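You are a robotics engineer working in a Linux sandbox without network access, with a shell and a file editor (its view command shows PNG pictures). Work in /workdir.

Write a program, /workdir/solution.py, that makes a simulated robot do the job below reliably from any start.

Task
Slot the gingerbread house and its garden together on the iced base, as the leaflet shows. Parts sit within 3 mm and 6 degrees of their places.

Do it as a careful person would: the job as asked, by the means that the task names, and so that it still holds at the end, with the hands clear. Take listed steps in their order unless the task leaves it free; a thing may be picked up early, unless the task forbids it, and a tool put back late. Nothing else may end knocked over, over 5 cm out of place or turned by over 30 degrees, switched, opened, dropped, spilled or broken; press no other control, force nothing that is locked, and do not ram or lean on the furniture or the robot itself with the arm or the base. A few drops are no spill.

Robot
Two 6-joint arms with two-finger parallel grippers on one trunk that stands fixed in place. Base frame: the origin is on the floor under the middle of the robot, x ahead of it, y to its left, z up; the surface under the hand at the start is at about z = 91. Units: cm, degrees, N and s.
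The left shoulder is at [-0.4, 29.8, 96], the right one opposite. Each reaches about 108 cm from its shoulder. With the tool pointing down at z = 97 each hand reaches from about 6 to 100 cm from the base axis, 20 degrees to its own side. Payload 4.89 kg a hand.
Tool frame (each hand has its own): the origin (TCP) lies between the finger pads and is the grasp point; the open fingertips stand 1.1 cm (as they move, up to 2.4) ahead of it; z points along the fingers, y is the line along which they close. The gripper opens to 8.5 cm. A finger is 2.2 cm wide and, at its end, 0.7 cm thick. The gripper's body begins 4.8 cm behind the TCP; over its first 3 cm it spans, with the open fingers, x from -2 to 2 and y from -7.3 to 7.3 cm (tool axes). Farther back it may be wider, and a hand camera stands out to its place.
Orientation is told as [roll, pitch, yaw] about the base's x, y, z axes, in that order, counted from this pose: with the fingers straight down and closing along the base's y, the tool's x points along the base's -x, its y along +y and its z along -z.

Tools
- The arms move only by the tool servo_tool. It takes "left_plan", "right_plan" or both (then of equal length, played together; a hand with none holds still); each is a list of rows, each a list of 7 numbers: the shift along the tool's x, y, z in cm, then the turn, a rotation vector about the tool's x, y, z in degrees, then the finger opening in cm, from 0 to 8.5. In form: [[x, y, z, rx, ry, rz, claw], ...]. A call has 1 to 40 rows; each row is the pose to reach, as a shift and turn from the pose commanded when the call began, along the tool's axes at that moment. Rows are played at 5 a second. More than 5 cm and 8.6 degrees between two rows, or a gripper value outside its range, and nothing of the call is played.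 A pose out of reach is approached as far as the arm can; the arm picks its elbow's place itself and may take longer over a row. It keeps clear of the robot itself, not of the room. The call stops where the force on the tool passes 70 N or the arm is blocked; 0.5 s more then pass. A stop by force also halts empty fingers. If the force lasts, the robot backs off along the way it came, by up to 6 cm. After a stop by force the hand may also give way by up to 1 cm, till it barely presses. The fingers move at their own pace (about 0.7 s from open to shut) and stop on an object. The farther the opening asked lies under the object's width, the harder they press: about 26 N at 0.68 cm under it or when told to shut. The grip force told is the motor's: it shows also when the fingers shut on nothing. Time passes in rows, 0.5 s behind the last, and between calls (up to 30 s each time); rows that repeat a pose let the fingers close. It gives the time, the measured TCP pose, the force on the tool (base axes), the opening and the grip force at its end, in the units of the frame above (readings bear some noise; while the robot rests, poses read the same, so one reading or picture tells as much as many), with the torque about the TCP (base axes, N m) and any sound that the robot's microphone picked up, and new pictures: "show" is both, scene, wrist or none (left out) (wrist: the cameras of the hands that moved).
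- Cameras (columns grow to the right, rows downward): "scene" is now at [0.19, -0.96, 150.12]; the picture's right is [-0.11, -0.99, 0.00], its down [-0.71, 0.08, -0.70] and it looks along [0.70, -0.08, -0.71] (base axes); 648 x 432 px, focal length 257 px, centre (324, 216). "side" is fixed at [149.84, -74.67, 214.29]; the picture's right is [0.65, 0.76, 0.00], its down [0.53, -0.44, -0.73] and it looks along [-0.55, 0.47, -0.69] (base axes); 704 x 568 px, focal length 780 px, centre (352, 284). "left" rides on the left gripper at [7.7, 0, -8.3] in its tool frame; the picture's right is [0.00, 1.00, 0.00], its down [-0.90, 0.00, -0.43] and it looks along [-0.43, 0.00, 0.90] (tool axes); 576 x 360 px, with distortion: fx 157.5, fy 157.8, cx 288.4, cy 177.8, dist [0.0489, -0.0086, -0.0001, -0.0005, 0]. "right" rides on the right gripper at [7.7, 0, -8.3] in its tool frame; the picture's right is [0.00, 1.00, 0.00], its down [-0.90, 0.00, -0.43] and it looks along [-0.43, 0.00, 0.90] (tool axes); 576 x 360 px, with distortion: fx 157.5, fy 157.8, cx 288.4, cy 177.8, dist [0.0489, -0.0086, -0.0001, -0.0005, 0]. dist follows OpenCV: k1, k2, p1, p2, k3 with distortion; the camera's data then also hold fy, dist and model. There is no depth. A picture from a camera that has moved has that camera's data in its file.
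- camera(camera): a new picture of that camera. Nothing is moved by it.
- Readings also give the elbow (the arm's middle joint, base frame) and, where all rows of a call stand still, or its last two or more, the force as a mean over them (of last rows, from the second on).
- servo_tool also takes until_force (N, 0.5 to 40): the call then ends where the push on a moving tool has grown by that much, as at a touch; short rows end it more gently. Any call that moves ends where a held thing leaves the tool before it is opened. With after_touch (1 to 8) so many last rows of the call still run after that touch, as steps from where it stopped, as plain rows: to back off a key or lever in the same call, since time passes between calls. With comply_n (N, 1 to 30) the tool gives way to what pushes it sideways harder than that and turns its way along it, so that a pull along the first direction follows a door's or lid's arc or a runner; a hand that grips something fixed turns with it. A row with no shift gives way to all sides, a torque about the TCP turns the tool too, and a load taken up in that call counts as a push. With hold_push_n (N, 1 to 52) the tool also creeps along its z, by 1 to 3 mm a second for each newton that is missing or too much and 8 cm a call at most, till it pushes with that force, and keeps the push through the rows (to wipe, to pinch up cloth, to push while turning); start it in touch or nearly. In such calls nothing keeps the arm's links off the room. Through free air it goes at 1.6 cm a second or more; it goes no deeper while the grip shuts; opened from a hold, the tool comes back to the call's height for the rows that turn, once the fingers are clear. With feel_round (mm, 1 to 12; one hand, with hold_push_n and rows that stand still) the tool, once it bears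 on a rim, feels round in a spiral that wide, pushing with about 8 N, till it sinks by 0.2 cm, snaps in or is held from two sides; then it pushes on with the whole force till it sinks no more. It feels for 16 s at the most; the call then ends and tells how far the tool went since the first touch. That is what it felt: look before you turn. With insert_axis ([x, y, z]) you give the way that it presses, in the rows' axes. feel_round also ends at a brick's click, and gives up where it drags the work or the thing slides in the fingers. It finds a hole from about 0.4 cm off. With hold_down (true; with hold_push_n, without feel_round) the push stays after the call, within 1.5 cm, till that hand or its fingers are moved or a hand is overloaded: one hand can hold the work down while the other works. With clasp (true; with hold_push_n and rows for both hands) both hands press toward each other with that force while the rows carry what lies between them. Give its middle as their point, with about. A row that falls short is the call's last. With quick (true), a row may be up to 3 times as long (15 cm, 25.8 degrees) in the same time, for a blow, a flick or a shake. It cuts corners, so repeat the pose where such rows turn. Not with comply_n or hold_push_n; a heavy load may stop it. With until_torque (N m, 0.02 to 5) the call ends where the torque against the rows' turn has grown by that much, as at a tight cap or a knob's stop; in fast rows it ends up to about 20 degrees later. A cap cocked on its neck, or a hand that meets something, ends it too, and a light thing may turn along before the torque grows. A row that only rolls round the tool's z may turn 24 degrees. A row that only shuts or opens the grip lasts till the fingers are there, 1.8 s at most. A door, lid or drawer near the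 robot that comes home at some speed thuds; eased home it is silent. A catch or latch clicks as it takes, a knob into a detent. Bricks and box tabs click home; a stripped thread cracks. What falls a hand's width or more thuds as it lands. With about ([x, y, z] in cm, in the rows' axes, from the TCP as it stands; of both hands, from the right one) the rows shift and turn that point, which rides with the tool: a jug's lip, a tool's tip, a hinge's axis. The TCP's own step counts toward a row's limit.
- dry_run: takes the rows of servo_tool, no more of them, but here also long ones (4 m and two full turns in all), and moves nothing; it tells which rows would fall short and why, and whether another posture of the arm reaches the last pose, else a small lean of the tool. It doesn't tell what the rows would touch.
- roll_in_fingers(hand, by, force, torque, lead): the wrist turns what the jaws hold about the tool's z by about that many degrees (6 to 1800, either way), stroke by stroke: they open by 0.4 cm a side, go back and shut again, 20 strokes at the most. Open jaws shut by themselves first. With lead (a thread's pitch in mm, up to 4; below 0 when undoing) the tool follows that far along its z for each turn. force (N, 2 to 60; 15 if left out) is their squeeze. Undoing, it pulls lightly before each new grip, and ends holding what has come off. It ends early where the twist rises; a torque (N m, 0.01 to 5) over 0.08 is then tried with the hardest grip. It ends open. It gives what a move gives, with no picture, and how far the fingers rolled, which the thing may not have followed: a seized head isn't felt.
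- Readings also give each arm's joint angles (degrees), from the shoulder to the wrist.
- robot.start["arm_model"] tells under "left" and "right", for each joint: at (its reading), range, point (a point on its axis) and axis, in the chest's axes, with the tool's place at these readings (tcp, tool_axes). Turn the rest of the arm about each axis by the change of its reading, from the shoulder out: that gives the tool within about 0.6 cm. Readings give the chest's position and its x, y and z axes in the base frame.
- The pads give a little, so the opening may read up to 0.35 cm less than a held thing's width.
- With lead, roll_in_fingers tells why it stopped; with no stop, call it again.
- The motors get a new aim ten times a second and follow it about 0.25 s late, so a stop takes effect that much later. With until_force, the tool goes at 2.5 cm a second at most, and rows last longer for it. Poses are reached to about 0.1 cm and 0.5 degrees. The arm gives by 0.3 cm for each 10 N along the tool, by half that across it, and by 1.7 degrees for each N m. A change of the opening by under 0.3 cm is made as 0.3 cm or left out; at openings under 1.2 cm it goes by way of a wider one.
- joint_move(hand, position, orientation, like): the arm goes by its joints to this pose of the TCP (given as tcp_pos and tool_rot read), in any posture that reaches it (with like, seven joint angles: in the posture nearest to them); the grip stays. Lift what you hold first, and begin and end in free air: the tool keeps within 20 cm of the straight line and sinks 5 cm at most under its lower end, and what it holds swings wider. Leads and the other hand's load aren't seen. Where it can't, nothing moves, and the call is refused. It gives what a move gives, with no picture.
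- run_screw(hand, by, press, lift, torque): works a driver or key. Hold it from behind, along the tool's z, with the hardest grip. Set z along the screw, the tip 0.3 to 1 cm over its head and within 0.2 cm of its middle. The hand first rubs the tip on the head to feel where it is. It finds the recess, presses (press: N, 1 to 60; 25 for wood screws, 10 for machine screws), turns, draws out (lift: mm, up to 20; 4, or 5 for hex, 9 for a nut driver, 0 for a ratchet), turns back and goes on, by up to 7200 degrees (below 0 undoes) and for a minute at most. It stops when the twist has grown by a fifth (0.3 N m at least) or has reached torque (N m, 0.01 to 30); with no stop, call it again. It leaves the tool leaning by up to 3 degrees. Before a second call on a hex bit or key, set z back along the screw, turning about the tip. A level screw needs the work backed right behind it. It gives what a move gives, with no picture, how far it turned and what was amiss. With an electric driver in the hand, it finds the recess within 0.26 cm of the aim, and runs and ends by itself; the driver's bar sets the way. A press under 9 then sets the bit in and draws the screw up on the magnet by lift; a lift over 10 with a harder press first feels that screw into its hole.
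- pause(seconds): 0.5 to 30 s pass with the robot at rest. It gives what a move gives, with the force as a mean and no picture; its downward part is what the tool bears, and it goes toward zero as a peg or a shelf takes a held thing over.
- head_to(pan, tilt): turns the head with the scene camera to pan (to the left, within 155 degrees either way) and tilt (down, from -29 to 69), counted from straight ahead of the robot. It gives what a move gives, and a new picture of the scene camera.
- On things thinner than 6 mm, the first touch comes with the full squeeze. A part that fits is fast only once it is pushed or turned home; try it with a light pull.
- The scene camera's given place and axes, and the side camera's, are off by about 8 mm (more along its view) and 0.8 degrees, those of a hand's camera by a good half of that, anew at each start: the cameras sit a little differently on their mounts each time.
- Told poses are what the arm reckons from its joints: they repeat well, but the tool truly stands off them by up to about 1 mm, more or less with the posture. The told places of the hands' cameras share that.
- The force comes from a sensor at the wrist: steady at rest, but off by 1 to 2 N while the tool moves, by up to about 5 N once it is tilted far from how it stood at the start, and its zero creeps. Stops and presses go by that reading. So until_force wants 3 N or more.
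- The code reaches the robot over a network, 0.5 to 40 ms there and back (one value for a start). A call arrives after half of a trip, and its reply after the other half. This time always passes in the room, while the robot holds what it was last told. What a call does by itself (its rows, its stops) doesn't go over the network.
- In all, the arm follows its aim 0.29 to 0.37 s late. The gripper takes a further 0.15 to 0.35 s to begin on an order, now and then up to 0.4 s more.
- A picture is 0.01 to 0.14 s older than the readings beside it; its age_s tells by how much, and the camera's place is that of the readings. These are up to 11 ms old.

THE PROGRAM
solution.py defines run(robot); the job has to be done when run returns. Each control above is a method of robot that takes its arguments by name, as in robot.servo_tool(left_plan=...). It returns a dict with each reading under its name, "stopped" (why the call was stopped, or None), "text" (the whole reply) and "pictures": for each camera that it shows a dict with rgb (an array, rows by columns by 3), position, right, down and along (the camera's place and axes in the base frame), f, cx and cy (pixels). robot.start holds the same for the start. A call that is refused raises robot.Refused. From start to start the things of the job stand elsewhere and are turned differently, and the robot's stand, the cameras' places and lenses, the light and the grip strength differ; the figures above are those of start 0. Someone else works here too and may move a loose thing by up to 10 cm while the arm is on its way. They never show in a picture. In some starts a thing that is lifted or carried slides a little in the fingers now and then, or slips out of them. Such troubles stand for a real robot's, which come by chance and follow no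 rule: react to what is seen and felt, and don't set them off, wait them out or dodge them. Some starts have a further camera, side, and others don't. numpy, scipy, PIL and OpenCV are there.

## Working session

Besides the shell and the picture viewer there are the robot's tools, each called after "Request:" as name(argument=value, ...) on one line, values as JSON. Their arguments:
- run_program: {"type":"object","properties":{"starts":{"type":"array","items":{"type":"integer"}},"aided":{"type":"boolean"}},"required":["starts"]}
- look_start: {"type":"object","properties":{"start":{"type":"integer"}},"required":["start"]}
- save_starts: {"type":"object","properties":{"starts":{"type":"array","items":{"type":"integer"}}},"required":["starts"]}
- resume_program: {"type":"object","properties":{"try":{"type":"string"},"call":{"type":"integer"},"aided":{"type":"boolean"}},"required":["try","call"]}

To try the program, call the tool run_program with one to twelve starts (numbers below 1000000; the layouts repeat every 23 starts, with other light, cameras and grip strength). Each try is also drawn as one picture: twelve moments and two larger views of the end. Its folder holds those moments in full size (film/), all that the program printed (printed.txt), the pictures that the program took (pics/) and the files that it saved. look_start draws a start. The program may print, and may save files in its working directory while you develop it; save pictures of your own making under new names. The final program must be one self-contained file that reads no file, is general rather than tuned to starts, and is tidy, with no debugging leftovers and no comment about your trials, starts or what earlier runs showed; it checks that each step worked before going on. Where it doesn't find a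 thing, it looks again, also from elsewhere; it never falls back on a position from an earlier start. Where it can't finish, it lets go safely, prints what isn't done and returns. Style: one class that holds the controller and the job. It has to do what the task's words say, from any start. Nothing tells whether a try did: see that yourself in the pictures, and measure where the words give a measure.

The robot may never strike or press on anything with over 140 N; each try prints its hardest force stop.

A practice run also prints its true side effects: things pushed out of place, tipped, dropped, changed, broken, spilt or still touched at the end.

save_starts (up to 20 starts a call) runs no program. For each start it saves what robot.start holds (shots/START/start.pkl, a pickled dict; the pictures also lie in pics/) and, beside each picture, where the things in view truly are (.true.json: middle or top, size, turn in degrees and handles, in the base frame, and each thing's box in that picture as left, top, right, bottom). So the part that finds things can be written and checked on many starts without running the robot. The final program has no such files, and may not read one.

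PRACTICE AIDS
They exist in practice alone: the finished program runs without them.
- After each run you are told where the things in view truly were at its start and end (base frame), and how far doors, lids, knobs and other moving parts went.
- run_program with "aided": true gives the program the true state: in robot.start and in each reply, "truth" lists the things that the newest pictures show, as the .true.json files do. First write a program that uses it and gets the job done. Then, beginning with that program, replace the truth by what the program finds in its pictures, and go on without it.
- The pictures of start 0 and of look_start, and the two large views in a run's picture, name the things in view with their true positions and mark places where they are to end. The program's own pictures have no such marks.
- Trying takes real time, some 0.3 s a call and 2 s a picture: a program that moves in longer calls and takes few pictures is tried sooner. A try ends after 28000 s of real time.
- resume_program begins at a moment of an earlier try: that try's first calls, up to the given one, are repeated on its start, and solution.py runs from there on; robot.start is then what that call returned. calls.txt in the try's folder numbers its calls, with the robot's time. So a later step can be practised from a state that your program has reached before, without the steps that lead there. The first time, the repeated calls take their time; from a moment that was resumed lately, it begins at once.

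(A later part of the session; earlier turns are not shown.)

```bash
cd /workdir; cat src/z_debug.py src/z_drop.py src/z_only.py; cat mk mkr lg ed.py dev.py sv.py
```

```text
import pickle, time, traceback, copy
np.set_printoptions(suppress=True, precision=2, linewidth=170)
LOG = open('log.txt', 'w'); SNAPS = []; STATE = dict(calls=0, t=0, truth={}, depth=0)
def log(*a): print('%3d %6.1f' % (STATE['calls'], STATE['t']), ' ' * STATE['depth'], *a, file=LOG, flush=True)
class Spy:
    def __init__(self, robot): self.robot = robot; self.start = robot.start; self.Refused = robot.Refused
    def __getattr__(self, k):
        def call(**kw):
            try: r = getattr(self.robot, k)(**kw)
            except self.Refused as e: log('REFUSED', e); raise
            STATE['calls'] += 1; STATE['t'] = r['t']
            for p in (r.get('pictures') or {}).values(): p['call'] = STATE['calls']
            if 'out of reach' in r['text']: log('SHORT', r['text'].split('out of reach')[1][:130].replace('\n', ' '))
            if r.get('truth'): STATE['truth'] = r['truth']
            if r['stopped']: log('STOP', r['stopped'].replace('the force on the tool changed by as much as was asked','touch')[:150])
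            return r
        return call
def traced(name, show):
    inner = getattr(GingerbreadBuilder, name)
    def outer(self, *a, **k):
        before = (dict(self.local), dict(self.parent)); t = time.process_time(); STATE['depth'] += 1
        r = inner(self, *a, **k); STATE['depth'] -= 1
        text = show(self, r, *a, **k)
        if text is not None:
            views = [x for x in a if isinstance(x, list) and x and isinstance(x[0], SimpleNamespace)]
            tag = ''
            if views and name in ('recognise', 'measure_held', 'recognise_base', 'scan', 'find_stick'):
                light = [SimpleNamespace(**dict(vars(v), image=None)) for v in views[0]]
                SNAPS.append(dict(what=name, args=[x for x in a if isinstance(x, str)], views=light, before=before, after=(dict(self.local), dict(self.parent)), tints=dict(self.tints), grips=dict(self.grips), truth=STATE['truth']))
                tag = '#%d' % (len(SNAPS) - 1)
            log(name + tag, *[x for x in a if isinstance(x, str)], text, '(%.0fs)' % (time.process_time() - t) if time.process_time() - t > 4 else '')
        return r
    setattr(GingerbreadBuilder, name, outer)
def where(s, n):
    if n not in s.local: return 'unknown'
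    p = s.parent[n]
    if p == 'base': return 'off place %s' % min((numbers_of(inv(PLACES[n]) @ s.local[n] @ inv(t)) for _, t in s.seats(n)), key=lambda x: norm(x[3:]))
    if p == 'board': return 'off rack %s' % numbers_of(inv(pose(RACKED[n])) @ s.local[n])
    T = s.pose_of(n); return 'mid %s yaw %.1f tilt %.1f' % (s.middle_of(n), yaw_of(T), angle(T[:3, 2], UP))
def shares(s, names, views): return [round(float(s.match(names, [v])), 2) for v in views]
traced('scan', lambda s, r, n, *a: '%.2f %s' % (r, where(s, n)))
traced('find_stick', lambda s, r, n, v, d: '%.2f %s %s' % (r, np.array([s.stick_scores(n, x, UP[None])[0] for x in v]), numbers_of(s.local[n] @ HOLD[n]) if s.parent[n] in SIDES else where(s, n)))
traced('measure_stick', lambda s, r, g, n: '%s at %s way %s' % (r, s.tools[g.hand][:3, 3], -s.local[n][:3, 2]))
traced('calibrate', lambda s, r, h: '%s %s' % (r, where(s, 'base')))
traced('locate_board', lambda s, r: '%s %s' % (r, numbers_of(s.pose_of('board'))))
traced('recognise_base', lambda s, r, v: '%s %s %s' % (r, where(s, 'base'), shares(s, ['base'], v)))
traced('recognise', lambda s, r, n, v: '%s %s %s' % (r, where(s, n), shares(s, [n], v)))
HOLD = {}
def picked(s, r, g, n):
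    h = g.hand; HOLD[n] = g.hold; return h + ' MAKESHIFT' * g.makeshift + ' %s gap %.2f grip %.1f lean %.0f joints %s F %s' % (r, s.gaps[h], s.grips[h], angle(s.tools[h][:3, 2], -UP), s.joints[h].round(), s.forces[h])
traced('take', picked)
traced('hand_over', lambda s, r, g, n: '%s -> %s' % (g.hand, r.hand))
traced('slide_home', lambda s, r, g, n: where(s, n))
traced('tumble', lambda s, r, n, v: '%.2f %s' % (s.match([n], v), where(s, n)))
traced('reach_for', lambda s, r, n, g: None if r else 'NO GRASP')
traced('measure_held', lambda s, r, g, n, v, reach: '%s slip %s %s' % (r, numbers_of(s.local[n] @ HOLD[n]), shares(s, [n], v)))
traced('align', lambda s, r, h, n, w: 'foot %s turn %s F %s' % (carry(inv(w) @ s.pose_of(n), (0, 0, HANDLING[kind_of(n)].foot)) - (0, 0, HANDLING[kind_of(n)].foot), numbers_of(inv(w) @ s.pose_of(n))[3:], s.forces[h]))
traced('lower', lambda s, r, g, n, *a: 'height %.2f F %s grip %.1f' % (r, s.forces[g.hand], s.grips[g.hand]))
traced('set_fingers', lambda s, r, h, o: 'ask %.2f gap %.2f grip %.1f' % (o, s.gaps[h], s.grips[h]) if o not in (2, 1.8, 2.4, 3.6, 2.8, 6.6, 7.2) else None)
traced('let_go', lambda s, r, h, n, *a: where(s, n))
traced('travel', lambda s, r, h, g: None if r else 'FAILED to %s' % g[:3, 3])
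traced('look', lambda s, r, h, p, *a, **k: None if r else 'NONE at %s' % np.array(p))
traced('place', lambda s, r, g, n: '%s lean %.0f joints %s' % (s.parent[n] == 'base', angle(s.tools[g.hand][:3, 2], -UP), s.joints[g.hand].round()))
traced('set_down', lambda s, r, h, n, o: where(s, n))
traced('way_in', lambda s, r, n, seat, aside: '%d stages aside %s %s' % (len(r), aside, [where(s, x) for x in SUPPORTS[n]]) if n in SUPPORTS else None)
traced('assemble', lambda s, r, n: '==== %s' % r)
traced('inspect', lambda s, r: '%s' % r)
STATES = {}; RESUME = None
_assemble = GingerbreadBuilder.assemble
def assemble(self, name):
    STATES.setdefault(name, (STATE['calls'], dict(self.local), dict(self.parent), dict(self.tints), dict(self.openings)))
    pickle.dump(STATES, open('states.pkl', 'wb'))
    return _assemble(self, name)
GingerbreadBuilder.assemble = assemble
def resumed(robot):
    name, (calls, local, parent, tints, openings) = pickle.loads(RESUME)
    r = robot.servo_tool(left_plan=[[0] * 6 + [openings['left']]], right_plan=[[0] * 6 + [openings['right']]], show='wrist')
    spy = Spy(robot); spy.start = r; STATE['calls'] = calls + 1
    b = GingerbreadBuilder(spy); b.local, b.parent, b.tints, b.openings = local, parent, tints, openings
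    b.survey = lambda: True; todo = list(PLACES)[list(PLACES).index(name):]; inner = b.assemble
    b.assemble = lambda n: inner(n) if n in todo or len(STATES) >= len(todo) else True
    return b
def run(robot):
    b = resumed(robot) if RESUME else GingerbreadBuilder(Spy(robot))
    try: b.build()
    except Exception: log(traceback.format_exc()); print(traceback.format_exc()[-600:])
    pickle.dump(dict(snaps=SNAPS, start=b.robot.start), open('snaps.pkl', 'wb'))
    print('cpu %.0f' % time.process_time())
def place(self, hand, name):
    self.make_way_for(hand); H = DROP[name]
    foot = HANDLING[kind_of(name)].foot
    att = pose(-self.pose_of(name)[:3, 3]) @ self.pose_of(name)
    spots = sorted(self.bare_spots(hand, 7), key=lambda s: norm(s - shoulder_of(hand) - (45, -20 * SIDES[hand], 0)))
    for spot in spots:
        if self.travel(hand, pose(spot + (H - foot) * UP) @ att @ inv(self.local[name])): break
    log('DROP', name, spot, H)
    self.let_go(hand, name); self.put(name, pose(spot + 0.4 * UP, (90, 0, 0)) @ pose((0, 0, -3)))
    self.look_round(spot, [180], 30, 70)
GingerbreadBuilder.place = place
DROP = {'window gable': 9, 'wall 1': 6, 'roof 1': 12, 'candy stick': 15, 'lower tree half 2': 12, 'pointed tree half 2': 7, 'fence 2': 10}
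_asm = GingerbreadBuilder.assemble
def one(s, n, k):
    if n in DROP:
        s.locate(n); s.park(); origin = s.pose_of(n)
        for hand, hold in s.choose(n, []):
            s.set_fingers(hand, HANDLING[kind_of(n)].opening)
            if s.travel(hand, s.pick_poses(origin, hold)[1]):
                if s.pick(hand, n, hold): s.place(hand, n)
                break
    return True
GingerbreadBuilder.assemble = one
GingerbreadBuilder.inspect = lambda s: s.overview() and []
ONLY = ['red lollipop', 'yellow lollipop']
_asm = GingerbreadBuilder.assemble
GingerbreadBuilder.assemble = lambda s, n, k: _asm(s, n, 3) or True if n in ONLY else True
GingerbreadBuilder.inspect = lambda s: []
#!/bin/bash
cd /workdir
if [ "$1" = final ]; then cat src/a_model.py src/b_job.py src/b2_job.py src/c_run.py > solution.py
else cat src/a_model.py src/b_job.py src/b2_job.py src/c_run.py src/${1:-z_debug}.py > solution.py; fi
python3 -c "import solution"
#!/usr/bin/env python3
# mkr RUN "part name": build solution.py that resumes at that part; prints the call number
import sys,pickle,os,glob
os.system('/workdir/mk')
S=pickle.load(open(glob.glob(f'/workdir/runs/{sys.argv[1]}')[0]+'/states.pkl','rb'))[sys.argv[2]]
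open('/workdir/solution.py','a').write('RESUME = %r\n'%pickle.dumps((sys.argv[2],S))); print('call',S[0])
#!/bin/bash
# lg RUN from to
awk -v a=${2:-0} -v b=${3:-99999} '$1>=a && $1<=b' runs/$1/log.txt | grep -v "recognise_base.* True\|STOP.*touch\|  scan#" | sed 's/  */ /g; s/\[ /[/g; s/^ *\([0-9]*\) [0-9.]*/\1/' | cut -c1-150
import re
def sub(f,old,new,n=1):
    p=f'/workdir/src/{f}.py'; s=open(p).read()
    assert s.count(old)>=1,('missing',old)
    assert n==0 or s.count(old)==n,(s.count(old),old)
    open(p,'w').write(s.replace(old,new))
def method(f,name,new):
    """replace a def (method or function) up to the next def/decorator/section at the same depth"""
    p=f'/workdir/src/{f}.py'; s=open(p).read()
    m=re.search(r'^( *)def '+name+r'\(',s,re.M); ind=m.group(1)
    e=re.search(r'\n+(?= {0,%d}[^ \n])'%len(ind),s[m.end():])
    end=m.end()+e.start() if e else len(s.rstrip('\n'))
    open(p,'w').write(s[:m.start()]+new.strip('\n')+s[end:])
import sys,glob,pickle,importlib,time
import numpy as np, cv2
from types import SimpleNamespace
sys.path.insert(0,'/workdir')
src=''.join(open(f'/workdir/src/{f}.py').read() for f in ('a_model','b_job','b2_job'))
exec(compile(src,'core','exec'),globals())
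from util import truth,start,load
from mont import mont
np.set_printoptions(suppress=True,precision=2,linewidth=170)
def survey(path):
    d=pickle.load(open(glob.glob(f'/workdir/runs/{path}')[0]+'/survey.pkl','rb'))
    b=GingerbreadBuilder(SimpleNamespace(start=d['start'])); b.local=d['local']; b.parent=d['parent']
    for _,v in d['views']: v.image=v.lens['rgb'].astype(np.float32)
    return b,d['views']
def overlay(b,v,names,reach=2,s=2,gain=1.0,crop=None,wire=False):
    im=cv2.resize(np.clip(v.image[:,:,::-1]*gain,0,255).astype(np.uint8),None,fx=s,fy=s,interpolation=cv2.INTER_CUBIC)
    allp=[]
    for n in names:
        tc=inv(b.pose_of(v.camera,v))@b.pose_of(n,v)
        if wire:
            for p in b.pieces_of(n,v):
                X=carry(tc,p.points); X=X[X[:,2]>0.5]
                for q in project(v.lens,X): cv2.circle(im,tuple(((q+.5)*s-.5).round().astype(int).tolist()),0,(0,255,255),-1); allp.append(q)
            continue
        e=b.edges(n,v,reach)
        if not e: continue
        P=project(v.lens,carry(tc,e.points)); err=b.edge_errors(e)
        for p,q,r in zip(P,e.pixels,err):
            a=tuple(((p+.5)*s-.5).round().astype(int).tolist()); c=tuple(((q+.5)*s-.5).round().astype(int).tolist())
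            cv2.line(im,a,c,(255,0,255),1); cv2.circle(im,a,0 if s<3 else 1,(0,255,0) if abs(r)<.8 else (0,0,255),-1); allp.append(p)
    if crop and allp:
        c=((np.min(allp,0)+np.max(allp,0))/2*s).astype(int); h=crop*s//2
        im=cv2.copyMakeBorder(im,h,h,h,h,0)[c[1]:c[1]+2*h,c[0]:c[0]+2*h]
    return im
def showmaps(v):
    m=colour_maps(v.image); im=np.zeros_like(v.image)
    for k,c in dict(ginger=(0,100,200),green=(0,255,0),pink=(255,0,255),red=(0,0,255),yellow=(0,255,255),hole=(255,100,0),white=(50,50,50)).items(): im+=m[k][...,None]*np.array(c,np.float32)
    return im.clip(0,255).astype(np.uint8)
_cache={}
def snap(run,i,when='after'):
    if run not in _cache: _cache[run]=pickle.load(open(glob.glob(f'/workdir/runs/{run}')[0]+'/snaps.pkl','rb'))
    d=_cache[run]; s=d['snaps'][i]
    b=GingerbreadBuilder(SimpleNamespace(start=d['start'])); b.local,b.parent=map(dict,s[when]); b.tints=s['tints']; b.grips=dict(s.get('grips',{'left':5,'right':5}))
    for v in s['views']: v.image=v.lens['rgb'].astype(np.float32)
    if s['views']: b.tools=dict(s['views'][-1].tools); b.gaps=dict(s['views'][-1].gaps); b.joints={h:joints_for(h,b.tools[h]) for h in SIDES}
    return b,s['views'],s
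def around(b,v,names,centre,crop=130,s=4,gain=1.2,reach=2,wire=False):
    im=overlay(b,v,names,reach,s,gain,None,wire)
    c=((project(v.lens,carry(inv(b.pose_of(v.camera,v)),centre))+.5)*s).astype(int); h=crop*s//2
    c=np.clip(c,0,im.shape[1::-1])
    return cv2.copyMakeBorder(im,h,h,h,h,0)[c[1]:c[1]+2*h,c[0]:c[0]+2*h]
def mid(b,n,v): return carry(b.pose_of(n,v)@inv(b.pose_of(n)),b.middle_of(n))
from dev import *
run=sys.argv[1]; ims=[]; lab=[]
crop=int(sys.argv[2]); s=max(2,round(600/crop))
for i in sys.argv[3:]:
    b,V,S=snap(run,int(i.rstrip('w'))); n=S['args'][-1] if S['args'] else 'base'
    for v in V:
        ims.append(around(b,v,[n,'base'] if S['what']=='measure_held' else [n],mid(b,n,v),crop,s,wire=i.endswith('w'))); lab.append(f"{i} {n} {v.camera[0]}{v.lens['call']}")
mont(ims,'pics/a.png',3,1,lab)
```

```bash
cd /workdir; ./mk; nproc; free -g | head -2; ls runs | tail -8
```

```text
2
               total        used        free      shared  buff/cache   available
Mem:               3           0           3           0           0           3
028_start12
028_start8
029_start11
029_start13
029_start4
029_start5
029_start6
029_start9
```

Request:
run_program(starts=[5,11,4,9])

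```text
start 5: the program ran to its end; ended at 2449 s after 705 calls; force stops 0; side effects: ginger red lolly broken; picture: runs/030_start5/film.png
truly, at the start (base frame, cm): iced base middle [52.1, 9.6, 93.4], turned -82.0 degrees; window gable middle [67.1, 37.3, 99.1], turned -79.0 degrees; door gable middle [62.7, 36.5, 99.1], turned -79.0 degrees; gingerbread wall middle [58.2, 35.6, 95.5], turned -79.0 degrees; gingerbread roof middle [40.0, 33.8, 93.5], turned 64.0 degrees; gingerbread wall middle [53.8, 34.8, 95.5], turned -79.0 degrees; gingerbread roof middle [45.6, -18.9, 93.4], turned -25.0 degrees; candy stick middle [60.8, -19.9, 93.6], turned 11.0 degrees; lower tree half middle [73.0, -12.5, 96.9], turned -79.0 degrees; lower tree half middle [74.8, -22.3, 96.9], turned -79.0 degrees; pointed tree half middle [77.1, -11.7, 97.4], turned -79.0 degrees; pointed tree half middle [79.0, -21.5, 97.4], turned -79.0 degrees; gingerbread fence middle [68.9, -13.3, 94.8], turned -79.0 degrees; gingerbread fence middle [70.7, -23.1, 94.8], turned -79.0 degrees; red lollipop middle [59.6, -11.2, 93.0], turned 51.0 degrees; yellow lollipop middle [54.0, -33.6, 92.6], turned -25.0 degrees
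truly, at the end (base frame, cm): iced base middle [52.1, 9.6, 93.4], turned -82.0 degrees; window gable middle [59.9, 15.2, 100.0], turned -82.0 degrees; door gable middle [51.0, 14.0, 100.0], turned -82.0 degrees; gingerbread wall middle [56.1, 9.6, 97.6], turned 8.0 degrees; gingerbread roof middle [54.8, 19.0, 104.0], turned -82.0 degrees; gingerbread wall middle [54.8, 19.5, 97.6], turned 8.0 degrees; gingerbread roof middle [56.0, 10.2, 104.0], turned -82.0 degrees; candy stick middle [55.6, 14.6, 107.3], turned 98.0 degrees; lower tree half middle [58.9, 0.9, 97.8], turned -82.0 degrees; lower tree half middle [48.9, -0.5, 97.8], turned -82.0 degrees; pointed tree half middle [58.8, 0.9, 99.5], turned 8.0 degrees; pointed tree half middle [48.9, -0.4, 99.5], turned 8.0 degrees; gingerbread fence middle [68.9, -13.3, 94.8], turned -79.0 degrees; gingerbread fence middle [70.7, -23.1, 94.8], turned -79.0 degrees; red lollipop middle [38.3, -14.3, 91.6], turned -43.0 degrees; yellow lollipop middle [54.0, -33.6, 92.6], turned -25.0 degrees
Not done: red lollipop, yellow lollipop, fence 1, fence 2
cpu 185

start 11: the program ran to its end; ended at 3600 s after 1136 calls; force stops 0; side effects: none; picture: runs/030_start11/film.png
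truly, at the start (base frame, cm): iced base middle [49.9, 1.4, 93.4], turned 69.0 degrees; window gable middle [81.4, 29.5, 99.1], turned -91.0 degrees; door gable middle [76.9, 29.6, 99.1], turned -91.0 degrees; gingerbread wall middle [72.4, 29.7, 95.5], turned -91.0 degrees; gingerbread roof middle [49.0, 33.4, 93.3], turned 54.0 degrees; gingerbread wall middle [67.9, 29.8, 95.5], turned -91.0 degrees; gingerbread roof middle [50.0, -26.5, 93.5], turned 30.0 degrees; candy stick middle [63.2, -25.1, 93.6], turned -1.0 degrees; lower tree half middle [76.7, -20.4, 96.9], turned -91.0 degrees; lower tree half middle [76.5, -30.4, 96.9], turned -91.0 degrees; pointed tree half middle [80.9, -20.5, 97.4], turned -91.0 degrees; pointed tree half middle [80.7, -30.5, 97.4], turned -91.0 degrees; gingerbread fence middle [72.5, -20.3, 94.8], turned -91.0 degrees; gingerbread fence middle [72.3, -30.3, 94.8], turned -91.0 degrees; red lollipop middle [84.8, -14.6, 94.2], turned -61.0 degrees; yellow lollipop middle [68.8, -38.5, 94.2], turned 1.0 degrees
truly, at the end (base frame, cm): iced base middle [49.7, 1.4, 93.4], turned 69.0 degrees; window gable middle [39.6, 0.1, 99.3], turned 69.0 degrees; door gable middle [48.1, -3.0, 99.9], turned 69.0 degrees; gingerbread wall middle [45.7, 3.2, 97.3], turned 159.0 degrees; gingerbread roof middle [44.9, 2.8, 103.6], turned -114.0 degrees; gingerbread wall middle [42.2, -6.1, 97.0], turned 159.0 degrees; gingerbread roof middle [41.5, -5.4, 103.4], turned 74.0 degrees; candy stick middle [42.4, -1.1, 106.8], turned -110.0 degrees; lower tree half middle [47.3, 12.2, 97.5], turned 69.0 degrees; lower tree half middle [56.7, 8.7, 98.2], turned 69.0 degrees; pointed tree half middle [47.2, 12.2, 99.3], turned 159.0 degrees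; pointed tree half middle [56.6, 8.6, 100.0], turned 159.0 degrees; gingerbread fence middle [54.6, -11.3, 96.1], turned 70.0 degrees; gingerbread fence middle [72.4, -29.3, 95.6], turned 89.0 degrees; red lollipop middle [51.3, -8.7, 96.7], turned 114.0 degrees; yellow lollipop middle [54.2, -1.1, 96.9], turned 103.0 degrees
Not done: fence 2
cpu 262

start 4: the program ran to its end; ended at 2674 s after 809 calls; force stops 0; side effects: none; picture: runs/030_start4/film.png
truly, at the start (base frame, cm): iced base middle [53.4, 13.4, 93.4], turned -29.0 degrees; window gable middle [81.1, 37.2, 99.1], turned -92.0 degrees; door gable middle [76.6, 37.3, 99.1], turned -92.0 degrees; gingerbread wall middle [72.1, 37.5, 95.5], turned -92.0 degrees; gingerbread roof middle [57.0, 41.7, 93.5], turned 50.0 degrees; gingerbread wall middle [67.6, 37.6, 95.5], turned -92.0 degrees; gingerbread roof middle [50.5, -24.4, 93.5], turned 175.0 degrees; candy stick middle [62.3, -17.2, 93.6], turned -2.0 degrees; lower tree half middle [75.9, -12.7, 96.9], turned -92.0 degrees; lower tree half middle [75.5, -22.7, 96.9], turned -92.0 degrees; pointed tree half middle [80.1, -12.8, 97.4], turned -92.0 degrees; pointed tree half middle [79.7, -22.8, 97.4], turned -92.0 degrees; gingerbread fence middle [71.7, -12.5, 94.8], turned -92.0 degrees; gingerbread fence middle [71.3, -22.5, 94.8], turned -92.0 degrees; red lollipop middle [82.7, -5.9, 92.6], turned -66.0 degrees; yellow lollipop middle [78.2, 6.1, 93.0], turned -67.0 degrees
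truly, at the end (base frame, cm): iced base middle [53.4, 13.4, 93.4], turned -29.0 degrees; window gable middle [53.7, 23.0, 100.0], turned -29.0 degrees; door gable middle [49.2, 15.2, 100.0], turned -29.0 degrees; gingerbread wall middle [55.8, 16.6, 97.6], turned 61.0 degrees; gingerbread roof middle [55.3, 16.9, 104.0], turned 151.0 degrees; gingerbread wall middle [47.0, 21.5, 97.6], turned 61.0 degrees; gingerbread roof middle [47.6, 21.3, 104.0], turned -29.0 degrees; candy stick middle [51.5, 19.1, 107.3], turned 151.0 degrees; lower tree half middle [64.4, 13.5, 97.8], turned -29.0 degrees; lower tree half middle [59.4, 4.8, 97.8], turned -29.0 degrees; pointed tree half middle [64.3, 13.5, 99.5], turned -119.0 degrees; pointed tree half middle [59.4, 4.8, 99.5], turned 61.0 degrees; gingerbread fence middle [40.2, 10.3, 95.7], turned -30.0 degrees; gingerbread fence middle [49.8, 4.8, 95.7], turned -29.0 degrees; red lollipop middle [43.0, 12.7, 96.6], turned -44.0 degrees; yellow lollipop middle [50.1, 9.0, 96.6], turned -171.0 degrees
truly, parts that move: island top drawer slides from 0 (shut) to 418 (open) mm: 0 at the start, 0 to 0 on the way, 0 at the end
The house and its garden are complete.
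cpu 275

start 9: the program ran to its end; ended at 2462 s after 716 calls; force stops 0; side effects: none; picture: runs/030_start9/film.png
truly, at the start (base frame, cm): iced base middle [43.9, -3.1, 93.3], turned -30.0 degrees; window gable middle [75.7, 23.8, 99.1], turned -90.0 degrees; door gable middle [71.2, 23.8, 99.1], turned -90.0 degrees; gingerbread wall middle [66.7, 23.8, 95.5], turned -90.0 degrees; gingerbread roof middle [43.3, 26.8, 93.3], turned 145.0 degrees; gingerbread wall middle [62.2, 23.9, 95.5], turned -90.0 degrees; gingerbread roof middle [42.8, -30.8, 93.2], turned -180.0 degrees; candy stick middle [58.3, -31.1, 93.6], turned 0.0 degrees; lower tree half middle [71.8, -26.2, 96.9], turned -90.0 degrees; lower tree half middle [71.7, -36.2, 96.9], turned -90.0 degrees; pointed tree half middle [76.0, -26.2, 97.4], turned -90.0 degrees; pointed tree half middle [75.9, -36.2, 97.4], turned -90.0 degrees; gingerbread fence middle [67.6, -26.2, 94.8], turned -90.0 degrees; gingerbread fence middle [67.5, -36.2, 94.8], turned -90.0 degrees; red lollipop middle [65.6, 1.5, 93.0], turned 23.0 degrees; yellow lollipop middle [68.6, -44.4, 94.2], turned -3.0 degrees
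truly, at the end (base frame, cm): iced base middle [43.8, -3.1, 93.3], turned -30.0 degrees; window gable middle [43.6, 6.5, 100.0], turned -30.0 degrees; door gable middle [39.2, -1.3, 99.7], turned -30.0 degrees; gingerbread wall middle [45.9, 0.1, 97.7], turned 61.0 degrees; gingerbread roof middle [45.0, 0.4, 104.0], turned 152.0 degrees; gingerbread wall middle [37.2, 5.0, 97.1], turned 61.0 degrees; gingerbread roof middle [37.3, 4.8, 103.5], turned -31.0 degrees; candy stick middle [41.0, 2.6, 107.1], turned 150.0 degrees; lower tree half middle [54.3, -3.2, 98.4], turned -30.0 degrees; lower tree half middle [49.5, -11.7, 98.1], turned -30.0 degrees; pointed tree half middle [54.2, -3.1, 100.1], turned 61.0 degrees; pointed tree half middle [49.5, -11.7, 99.8], turned 61.0 degrees; gingerbread fence middle [30.3, -6.1, 94.8], turned -30.0 degrees; gingerbread fence middle [40.1, -11.6, 95.4], turned -30.0 degrees; red lollipop middle [33.2, -3.8, 95.9], turned -168.0 degrees; yellow lollipop middle [40.2, -7.6, 96.3], turned 57.0 degrees
The house and its garden are complete.
cpu 228
```

```bash
cd /workdir; ./lg 030_start5 | grep -n "pointed tree half 2 ====" ; ./lg 030_start5 | awk '/assemble pointed tree half 2/{f=1} f' | head -70
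```

```text
144:510 assemble pointed tree half 2 ==== True (15s)
510 assemble pointed tree half 2 ==== True (15s)
516 find_stick#104 red lollipop 2.19 [0.71 0.66 0.82] mid [59.6 -11.17 93.12] yaw 41.9 tilt 82.2 
516 recognise#105 red lollipop True mid [59.6 -11.17 93.12] yaw 41.9 tilt 82.2 [0.9, 0.55, 0.68] 
522 set_fingers right ask 0.34 gap 0.56 grip 10.4 
522 take red lollipop right MAKESHIFT True gap 0.56 grip 10.4 lean 8 joints [21. 20. 97. 119. 98. 60.] F [-0.25 0.54 -1.07] 
523 hand_over red lollipop right -> right 
527 align right red lollipop foot [-0.01 -0.01 0.06] turn [0.09 -0.2 0.67] F [-0.62 0. -1.47] 
529 lower red lollipop height -0.02 F [0.4 0.8 -0.3] grip 10.1 
531 let_go red lollipop mid [59.45 -11.21 93.11] yaw 41.8 tilt 82.0 
531 set_down red lollipop mid [59.45 -11.21 93.11] yaw 41.8 tilt 82.0 
537 find_stick#107 red lollipop 2.18 [0.71 0.64 0.83] mid [59.45 -11.23 93.11] yaw 42.4 tilt 82.4 
537 recognise#108 red lollipop True mid [59.45 -11.23 93.11] yaw 42.4 tilt 82.4 [0.89, 0.76, 0.78] 
542 set_fingers left ask 0.34 gap 0.56 grip 11.2 
542 take red lollipop left MAKESHIFT True gap 0.56 grip 11.2 lean 8 joints [34. 33. 77. 118. 88. -4.] F [-0.61 1.41 0.83] 
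543 hand_over red lollipop left -> left 
546 align left red lollipop foot [0.03 -0.01 -0.06] turn [0.35 0.61 -0.49] F [-0.41 0.84 0.39] 
549 lower red lollipop height -0.03 F [0.26 0.79 1.71] grip 11.5 
551 let_go red lollipop mid [59.43 -11.23 93.06] yaw 43.0 tilt 83.1 
551 set_down red lollipop mid [59.43 -11.23 93.06] yaw 43.0 tilt 83.1 
558 find_stick#110 red lollipop 2.32 [0.71 0.78 0.84] mid [59.46 -11.31 93.09] yaw 41.2 tilt 81.7 
558 recognise#111 red lollipop True mid [59.46 -11.31 93.09] yaw 41.2 tilt 81.7 [0.79, 0.83, 0.78] 
563 set_fingers right ask 0.34 gap 0.40 grip 33.8 
563 take red lollipop right MAKESHIFT True gap 0.40 grip 33.8 lean 9 joints [21. 20. 97. 119. 98. 60.] F [-0.24 0.84 -0.54] 
564 hand_over red lollipop right -> right 
568 align right red lollipop foot [0.01 -0.01 -0.07] turn [0.06 0.08 0.1 ] F [-0.21 0.56 -1.43] 
570 lower red lollipop height 0.01 F [-0.3 0.5 -0.3] grip 33.5 
572 let_go red lollipop mid [59.41 -11.16 93.06] yaw 41.1 tilt 81.7 
572 set_down red lollipop mid [59.41 -11.16 93.06] yaw 41.1 tilt 81.7 
578 find_stick#113 red lollipop 1.89 [0.66 0.44 0.79] mid [59.53 -11.12 93.06] yaw 38.7 tilt 80.0 
578 recognise#114 red lollipop True mid [59.53 -11.12 93.06] yaw 38.7 tilt 80.0 [0.36, 0.53, 0.71] 
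583 set_fingers left ask 0.34 gap 0.40 grip 33.6 
583 take red lollipop left MAKESHIFT True gap 0.40 grip 33.6 lean 10 joints [34. 32. 80. 122. 88. -5.] F [-1.14 1.75 1.19] 
584 hand_over red lollipop left -> left 
592 align left red lollipop foot [-0.08 -0.07 -0.07] turn [0.33 0.25 0.38] F [-0.51 1.7 0.7 ] 
595 lower red lollipop height -0.01 F [-0.62 1.24 1.66] grip 33.0 
597 let_go red lollipop mid [59.47 -11.2 93.1 ] yaw 39.4 tilt 80.5 
597 set_down red lollipop mid [59.47 -11.2 93.1 ] yaw 39.4 tilt 80.5 
605 find_stick#116 red lollipop 1.90 [0.63 0.46 0.81] mid [59.41 -11.15 93.06] yaw 36.0 tilt 79.5 
605 recognise#117 red lollipop True mid [59.41 -11.15 93.06] yaw 36.0 tilt 79.5 [0.39, 0.45, 0.62] 
610 set_fingers right ask 0.34 gap 0.40 grip 33.6 
610 take red lollipop right MAKESHIFT True gap 0.40 grip 33.6 lean 11 joints [22. 18. 101. 127. 98. 64.] F [0.13 0.4 -0.67] 
611 hand_over red lollipop right -> right 
615 align right red lollipop foot [-0. -0.02 -0.02] turn [0.21 0.22 0.4 ] F [0.37 0.42 -1.41] 
618 lower red lollipop height -0.04 F [0.12 0.87 -1.14] grip 33.5 
620 let_go red lollipop mid [59.4 -11.23 93.12] yaw 36.3 tilt 79.6 
620 set_down red lollipop mid [59.4 -11.23 93.12] yaw 36.3 tilt 79.6 
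626 find_stick#119 red lollipop 1.92 [0.65 0.48 0.79] mid [59.39 -11.12 93.06] yaw 35.1 tilt 80.2 
626 recognise#120 red lollipop True mid [59.39 -11.12 93.06] yaw 35.1 tilt 80.2 [0.39, 0.53, 0.74] 
631 set_fingers left ask 0.34 gap 0.40 grip 33.9 
631 take red lollipop left MAKESHIFT True gap 0.40 grip 33.9 lean 11 joints [36. 32. 80. 123. 94. -9.] F [-1. 1.14 0.4 ] 
632 hand_over red lollipop left -> left 
639 align left red lollipop foot [-0.01 -0.01 -0.08] turn [0.07 -0.07 -0.22] F [-1.14 1.79 -0.15] 
643 lower red lollipop height -0.02 F [-0.89 0.86 1.27] grip 33.6 
645 let_go red lollipop mid [59.34 -11.17 93.27] yaw 35.1 tilt 80.2 
645 set_down red lollipop mid [59.34 -11.17 93.27] yaw 35.1 tilt 80.2 
653 find_stick#122 red lollipop 1.86 [0.66 0.54 0.67] mid [59.19 -11.14 93.1 ] yaw 36.8 tilt 81.4 
653 recognise#123 red lollipop True mid [59.19 -11.14 93.1 ] yaw 36.8 tilt 81.4 [0.4, 0.51, 0.66] 
658 set_fingers right ask 0.34 gap 0.40 grip 33.9 
658 take red lollipop right MAKESHIFT True gap 0.40 grip 33.9 lean 10 joints [21. 17. 102. 127. 96. 65.] F [0.33 0.48 -0.97] 
659 hand_over red lollipop right -> right 
667 align right red lollipop foot [0.05 -0.01 -0. ] turn [0. -0.56 -0.86] F [0.38 0.36 -1.27] 
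670 lower red lollipop height -0.02 F [-0.18 0.77 -0.12] grip 33.9 
672 let_go red lollipop mid [59.15 -11.13 93.09] yaw 35.4 tilt 80.9 
672 set_down red lollipop mid [59.15 -11.13 93.09] yaw 35.4 tilt 80.9 
678 find_stick#125 red lollipop 2.44 [0.83 0.75 0.86] mid [59.47 -10.82 92.9 ] yaw 57.7 tilt 85.3 
678 recognise#126 red lollipop True mid [59.47 -10.82 92.9 ] yaw 57.7 tilt 85.3 [0.79, 0.45, 0.71] 
685 set_fingers right ask 1.95 gap 2.21 grip 9.0 
685 take red lollipop right True gap 2.21 grip 9.0 lean 60 joints [25. 29. 125. 211. 111. -167.] F [0.24 10.21 -3.37] 
686 place red lollipop False lean 60 joints [25. 24. 125. 206. 112. -166.] 
694 align right red lollipop foot [0.06 -0.02 0.1 ] turn [0.07 -0.04 -0.05] F [-1.05 3.01 -3.79] 
```

```bash
cd /workdir; ./lg 030_start11 | grep "STOP\|SHORT\|REFUSED\|set_down\|assemble\|take.*False\|place.* False\|inspect\|slide\|NO GRASP\|hand_over" | head -70
```

```text
127 assemble window gable ==== True (6s)
162 assemble door gable ==== True (7s)
202 assemble wall 1 ==== True (11s)
242 assemble wall 2 ==== True (11s)
290 slide_home roof 1 off place [-0.14 -0.16 0.13 -0.4 -0.29 -0.15] 
298 assemble roof 1 ==== True (15s)
335 assemble roof 2 ==== True (11s)
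378 assemble candy stick ==== True (9s)
417 assemble lower tree half 1 ==== True (7s)
459 assemble lower tree half 2 ==== True (8s)
507 assemble pointed tree half 1 ==== True (10s)
545 assemble pointed tree half 2 ==== True (10s)
637 place red lollipop False lean 37 joints [18. 30. 66. 60. 81. -105.] (11s)
649 set_down red lollipop mid [43.93 -21.31 91.93] yaw 122.6 tilt 80.2 
705 assemble red lollipop ==== True (40s)
719 STOP stopped in row 25 (right hand): the held thing left the tool; the commanded pose is now the measured one
719 place yellow lollipop False lean 6 joints [7. -4. 114. 116. 89. -97.] 
721 set_down yellow lollipop mid [50.26 -23. 94.6 ] yaw 103.1 tilt 15.1 
805 assemble yellow lollipop ==== True (22s)
843 assemble fence 1 ==== True (10s)
893 place fence 2 False lean 5 joints [28. 22. 83. 109. 92. -42.] (24s)
969 set_down fence 2 mid [72.38 -30.18 97.51] yaw -91.1 tilt 0.7 
1042 reach_for fence 2 NO GRASP 
1135 assemble fence 2 ==== False (65s)
```

```bash
cd /workdir; ./lg 030_start5 685 720; echo; ./lg 030_start11 545 650 | grep -v align | cut -c1-130
```

```text
685 set_fingers right ask 1.95 gap 2.21 grip 9.0 
685 take red lollipop right True gap 2.21 grip 9.0 lean 60 joints [25. 29. 125. 211. 111. -167.] F [0.24 10.21 -3.37] 
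686 place red lollipop False lean 60 joints [25. 24. 125. 206. 112. -166.] 
694 align right red lollipop foot [0.06 -0.02 0.1 ] turn [0.07 -0.04 -0.05] F [-1.05 3.01 -3.79] 
696 lower red lollipop height -0.06 F [-0.63 3.05 -4.2 ] grip 6.6 
698 let_go red lollipop mid [38.61 -14.48 91.99] yaw -32.5 tilt 85.3 
698 set_down red lollipop mid [38.61 -14.48 91.99] yaw -32.5 tilt 85.3 
704 find_stick#128 red lollipop 1.79 [0.55 0.59 0.66] mid [38.35 -14.35 91.78] yaw -16.5 tilt 87.6 
704 recognise#129 red lollipop True mid [38.35 -14.35 91.78] yaw -16.5 tilt 87.6 [0.88, 0.67, 0.62] 
704 assemble red lollipop ==== False (35s)

545 recognise#106 pointed tree half 2 True off place [-0.01 0.09 -0.01 -0.03 -0.1 -0.12] [0.8, 0.83, 0.85] 
545 assemble pointed tree half 2 ==== True (10s)
552 find_stick#108 red lollipop 1.44 [0.64 0.42 0.37] mid [84.63 -12.77 97.06] yaw 7.2 tilt 114.5 
552 recognise#109 red lollipop True mid [84.63 -12.77 97.06] yaw 7.2 tilt 114.5 [1.0, 1.0, 0.94] 
558 set_fingers right ask 1.95 gap 2.16 grip 8.4 
558 take red lollipop right True gap 2.16 grip 8.4 lean 30 joints [1. 44. 59. 106. 60. -82.] F [1.31 2.33 -1.49] 
560 look left NONE at [37. -18. 98.] 
560 measure_stick red lollipop False at [36.99 -18.03 99.01] way [-0.98 0.18 0.09] 
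563 measure_held#111 red lollipop True slip [-0. -0. -0. 0. -0. 0.] [0.85] 
565 measure_held#113 red lollipop True slip [-0. -0. -0. 0. -0. 0.] [0.89] 
572 lower red lollipop height -0.14 F [-0.02 -0.84 3.08] grip 6.7 
575 let_go red lollipop base off place [0.07 -0.08 -0.14 0.41 -0.09 0.3 ] 
575 place red lollipop True lean 80 joints [11. 63. 30. 14. 69. 14.] 
581 recognise#115 red lollipop False off place [-0.31 0.02 -0.75 -0.25 -3.99 0. ] [0.0, 0.0, 0.85] 
587 recognise#117 red lollipop False off place [-0.71 0.03 -1.16 -0.48 -9.91 0. ] [0.87, 0.0, 0.0] 
593 recognise#119 red lollipop False off place [0.33 0.22 -0.46 -2.6 4.02 0. ] [0.06, 0.06, 0.0] 
618 find_stick#122 red lollipop 1.79 [0.46 0.53 0.81] mid [48.18 -10.9 95.15] yaw -31.0 tilt 71.5 
618 recognise#123 red lollipop True mid [48.18 -10.9 95.15] yaw -31.0 tilt 71.5 [0.95, 0.6, 1.0] 
623 set_fingers right ask 1.95 gap 2.20 grip 9.6 
623 take red lollipop right True gap 2.20 grip 9.6 lean 45 joints [13. 31. 76. 65. 73. 18.] F [0.85 -0.31 3.63] 
626 look left NONE at [37. -18. 98.] 
626 measure_stick red lollipop False at [37.01 -18.01 99.02] way [0.3 -0.59 0.75] 
628 measure_held#125 red lollipop False slip [0. 0. -0. 0. 0. -0.] [0.17] 
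629 measure_held#127 red lollipop False slip [0. 0. -0. 0. 0. -0.] [0.17] 
630 look left NONE at [37. -18. 98.] 
630 measure_stick red lollipop False at [36.99 -17.97 98.99] way [0.3 -0.59 0.75] 
632 measure_held#129 red lollipop False slip [0. 0. -0. 0. 0. -0.] [0.17] 
633 measure_held#131 red lollipop False slip [0. 0. -0. 0. 0. -0.] [0.21] 
634 look left NONE at [37. -18. 98.] 
634 measure_stick red lollipop False at [36.95 -18. 99.03] way [0.3 -0.59 0.75] 
636 measure_held#133 red lollipop False slip [0. 0. -0. 0. 0. -0.] [0.21] 
637 measure_held#135 red lollipop False slip [0. 0. -0. 0. 0. -0.] [0.17] 
637 place red lollipop False lean 37 joints [18. 30. 66. 60. 81. -105.] (11s)
647 lower red lollipop height 0.07 F [-0.8 -0.6 -1.2] grip 9.8 
649 let_go red lollipop mid [43.93 -21.31 91.93] yaw 122.6 tilt 80.2 
649 set_down red lollipop mid [43.93 -21.31 91.93] yaw 122.6 tilt 80.2 
```

```bash
cd /workdir; ./lg 030_start11 843 1000 | cut -c1-120 | head -60
```

```text
843 recognise#175 fence 1 True off place [0.01 0.01 0.09 0.24 0.16 0.13] [1.0, 0.76, 0.69] 
843 assemble fence 1 ==== True (10s)
850 recognise#176 fence 2 True off rack [-0.03 0.03 0.02 -0.05 0.02 0.02] [0.81, 0.72, 0.85] 
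856 set_fingers right ask 0.60 gap 0.68 grip 21.2 
856 take fence 2 right True gap 0.68 grip 21.2 lean 0 joints [-2. 26. 82. 108. 90. 90.] F [0.56 0.29 -0.42] 
864 measure_held#178 fence 2 False slip [-0. 0. 0. 0. 0. 0.] [0.11, 0.13, 0.05] 
869 measure_held#180 fence 2 False slip [-0. 0. 0. 0. 0. 0.] [0.2, 0.18, 0.05] 
876 measure_held#182 fence 2 False slip [-0. 0. 0. 0. 0. 0.] [0.07, 0.13, 0.18] 
881 measure_held#184 fence 2 False slip [-0. 0. 0. 0. 0. 0.] [0.1, 0.09, 0.19] 
888 measure_held#186 fence 2 False slip [-0. 0. 0. 0. 0. 0.] [0.15, 0.16, 0.05] 
893 measure_held#188 fence 2 False slip [-0. 0. 0. 0. 0. 0.] [0.23, 0.18, 0.03] 
893 place fence 2 False lean 5 joints [28. 22. 83. 109. 92. -42.] (24s)
900 align right fence 2 foot [0.04 -0.01 -0.01] turn [-0.23 -0.16 0.15] F [0.47 0.46 -0.38] 
902 lower fence 2 height 2.85 F [0.9 0.4 0.9] grip 20.9 
905 align right fence 2 foot [0.01 0.01 0.02] turn [-0.23 0.34 0.15] F [0.65 0.2 -0.4 ] 
907 lower fence 2 height 2.86 F [0.6 0.5 0.1] grip 20.8 
910 align right fence 2 foot [0.02 -0. -0.04] turn [0.27 -0.16 0.15] F [0.86 0.63 -0.67] 
913 lower fence 2 height 2.82 F [0.72 0.79 0.06] grip 20.5 
915 align right fence 2 foot [-0.04 0.01 0. ] turn [0.27 -0.16 0.15] F [0.92 0.56 -0.7 ] 
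917 lower fence 2 height 2.84 F [0.6 0.6 0.6] grip 20.1 
919 align right fence 2 foot [0.02 -0. -0.01] turn [0.27 -0.16 0.15] F [0.97 0.39 -0.49] 
921 lower fence 2 height 2.82 F [1.2 0.6 0.9] grip 20.3 
924 align right fence 2 foot [0.04 -0.01 -0.04] turn [0.27 0.34 0.15] F [0.87 0.46 -0.26] 
926 lower fence 2 height 2.85 F [1.3 0.4 0.6] grip 20.9 
928 align right fence 2 foot [-0. 0.01 0.04] turn [-0.23 0.34 0.15] F [1.07 0.6 -0.65] 
930 lower fence 2 height 2.84 F [1.2 0.3 0.7] grip 20.3 
933 align right fence 2 foot [-0.01 0.01 0.02] turn [-0.23 0.44 0.15] F [1.07 0.41 -0.57] 
935 lower fence 2 height 2.84 F [1.2 0.2 0.8] grip 20.0 
937 align right fence 2 foot [-0.02 0. 0.02] turn [0.27 -0.06 0.15] F [1.02 0.39 -0.59] 
939 lower fence 2 height 2.79 F [1.3 0.7 0.2] grip 20.7 
943 align right fence 2 foot [-0.01 -0.02 -0.04] turn [0.17 -0.06 0.15] F [0.98 0.21 -0.34] 
945 lower fence 2 height 2.77 F [0.8 0.3 0.7] grip 20.3 
947 align right fence 2 foot [-0.01 -0.02 -0.07] turn [0.17 -0.06 0.15] F [0.93 0.29 -0.44] 
949 lower fence 2 height 2.78 F [1.3 0.1 0.8] grip 20.6 
951 align right fence 2 foot [0.02 0.01 0.04] turn [0.17 -0.06 0.15] F [0.88 0.25 -0.48] 
953 lower fence 2 height 2.79 F [1.2 0.2 0.7] grip 20.4 
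957 align right fence 2 foot [0.01 0.01 -0.04] turn [-0.33 -0.06 0.15] F [0.9 0.44 -0.36] 
959 lower fence 2 height 2.78 F [0.9 0.3 1.1] grip 20.3 
961 align right fence 2 foot [-0. -0.01 -0.03] turn [-0.33 -0.06 0.25] F [1.03 0.57 -0.2 ] 
963 lower fence 2 height 2.78 F [1.3 1. 1. ] grip 20.7 
965 align right fence 2 foot [-0.03 0.02 0.03] turn [0.17 -0.56 0.15] F [0.88 0.14 -0.05] 
967 lower fence 2 height 2.75 F [1.4 0.4 1.1] grip 20.0 
969 let_go fence 2 mid [72.38 -30.18 97.51] yaw -91.1 tilt 0.7 
969 set_down fence 2 mid [72.38 -30.18 97.51] yaw -91.1 tilt 0.7 
975 tumble fence 2 0.30 mid [72.45 -29.31 95.94] yaw 90.7 tilt 41.7 
975 recognise#190 fence 2 False mid [72.45 -29.31 95.94] yaw 90.7 tilt 41.7 [0.3, 0.26, 0.33] 
```

```bash
cd /workdir; python3 sv.py 030_start11 120 178w 180w; ./lg 030_start11 975 1140 | cut -c1-130 | head -40
```

```text
975 tumble fence 2 0.30 mid [72.45 -29.31 95.94] yaw 90.7 tilt 41.7 
975 recognise#190 fence 2 False mid [72.45 -29.31 95.94] yaw 90.7 tilt 41.7 [0.3, 0.26, 0.33] 
1002 tumble fence 2 0.50 mid [93.69 10.29 95.11] yaw 90.7 tilt 91.2 
1002 recognise#193 fence 2 True mid [93.69 10.29 95.11] yaw 90.7 tilt 91.2 [0.39, 0.54, 0.55] 
1008 tumble fence 2 0.35 mid [93.56 10.02 95.3 ] yaw 86.2 tilt 93.4 
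1008 recognise#195 fence 2 False mid [93.56 10.02 95.3 ] yaw 86.2 tilt 93.4 [0.29, 0.52, 0.21] 
1034 tumble fence 2 0.37 mid [92.48 9.74 95.52] yaw 34.1 tilt 95.2 
1034 recognise#198 fence 2 True mid [92.48 9.74 95.52] yaw 34.1 tilt 95.2 [0.29, 0.4, 0.44] 
1040 tumble fence 2 0.46 mid [93.68 10.02 95.12] yaw 90.1 tilt 92.6 
1040 recognise#200 fence 2 True mid [93.68 10.02 95.12] yaw 90.1 tilt 92.6 [0.52, 0.48, 0.39] 
1042 reach_for fence 2 NO GRASP 
1048 tumble fence 2 0.29 mid [92.5 9.71 95.71] yaw -157.1 tilt 84.3 
1048 recognise#202 fence 2 False mid [92.5 9.71 95.71] yaw -157.1 tilt 84.3 [0.35, 0.27, 0.27] 
1075 tumble fence 2 0.43 mid [93.66 10.26 95.18] yaw 90.1 tilt 89.6 
1075 recognise#205 fence 2 True mid [93.66 10.26 95.18] yaw 90.1 tilt 89.6 [0.38, 0.46, 0.45] 
1081 tumble fence 2 0.29 mid [92.48 9.68 96.18] yaw -153.4 tilt 95.2 
1081 recognise#207 fence 2 False mid [92.48 9.68 96.18] yaw -153.4 tilt 95.2 [0.44, 0.17, 0.31] 
1108 tumble fence 2 0.33 mid [92.36 9.81 95.79] yaw -1.6 tilt 89.9 
1108 recognise#210 fence 2 False mid [92.36 9.81 95.79] yaw -1.6 tilt 89.9 [0.35, 0.28, 0.38] 
1135 tumble fence 2 0.28 mid [92.35 9.75 95.47] yaw 4.9 tilt 90.7 
1135 recognise#213 fence 2 False mid [92.35 9.75 95.47] yaw 4.9 tilt 90.7 [0.2, 0.37, 0.29] 
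1135 assemble fence 2 ==== False (65s)
```

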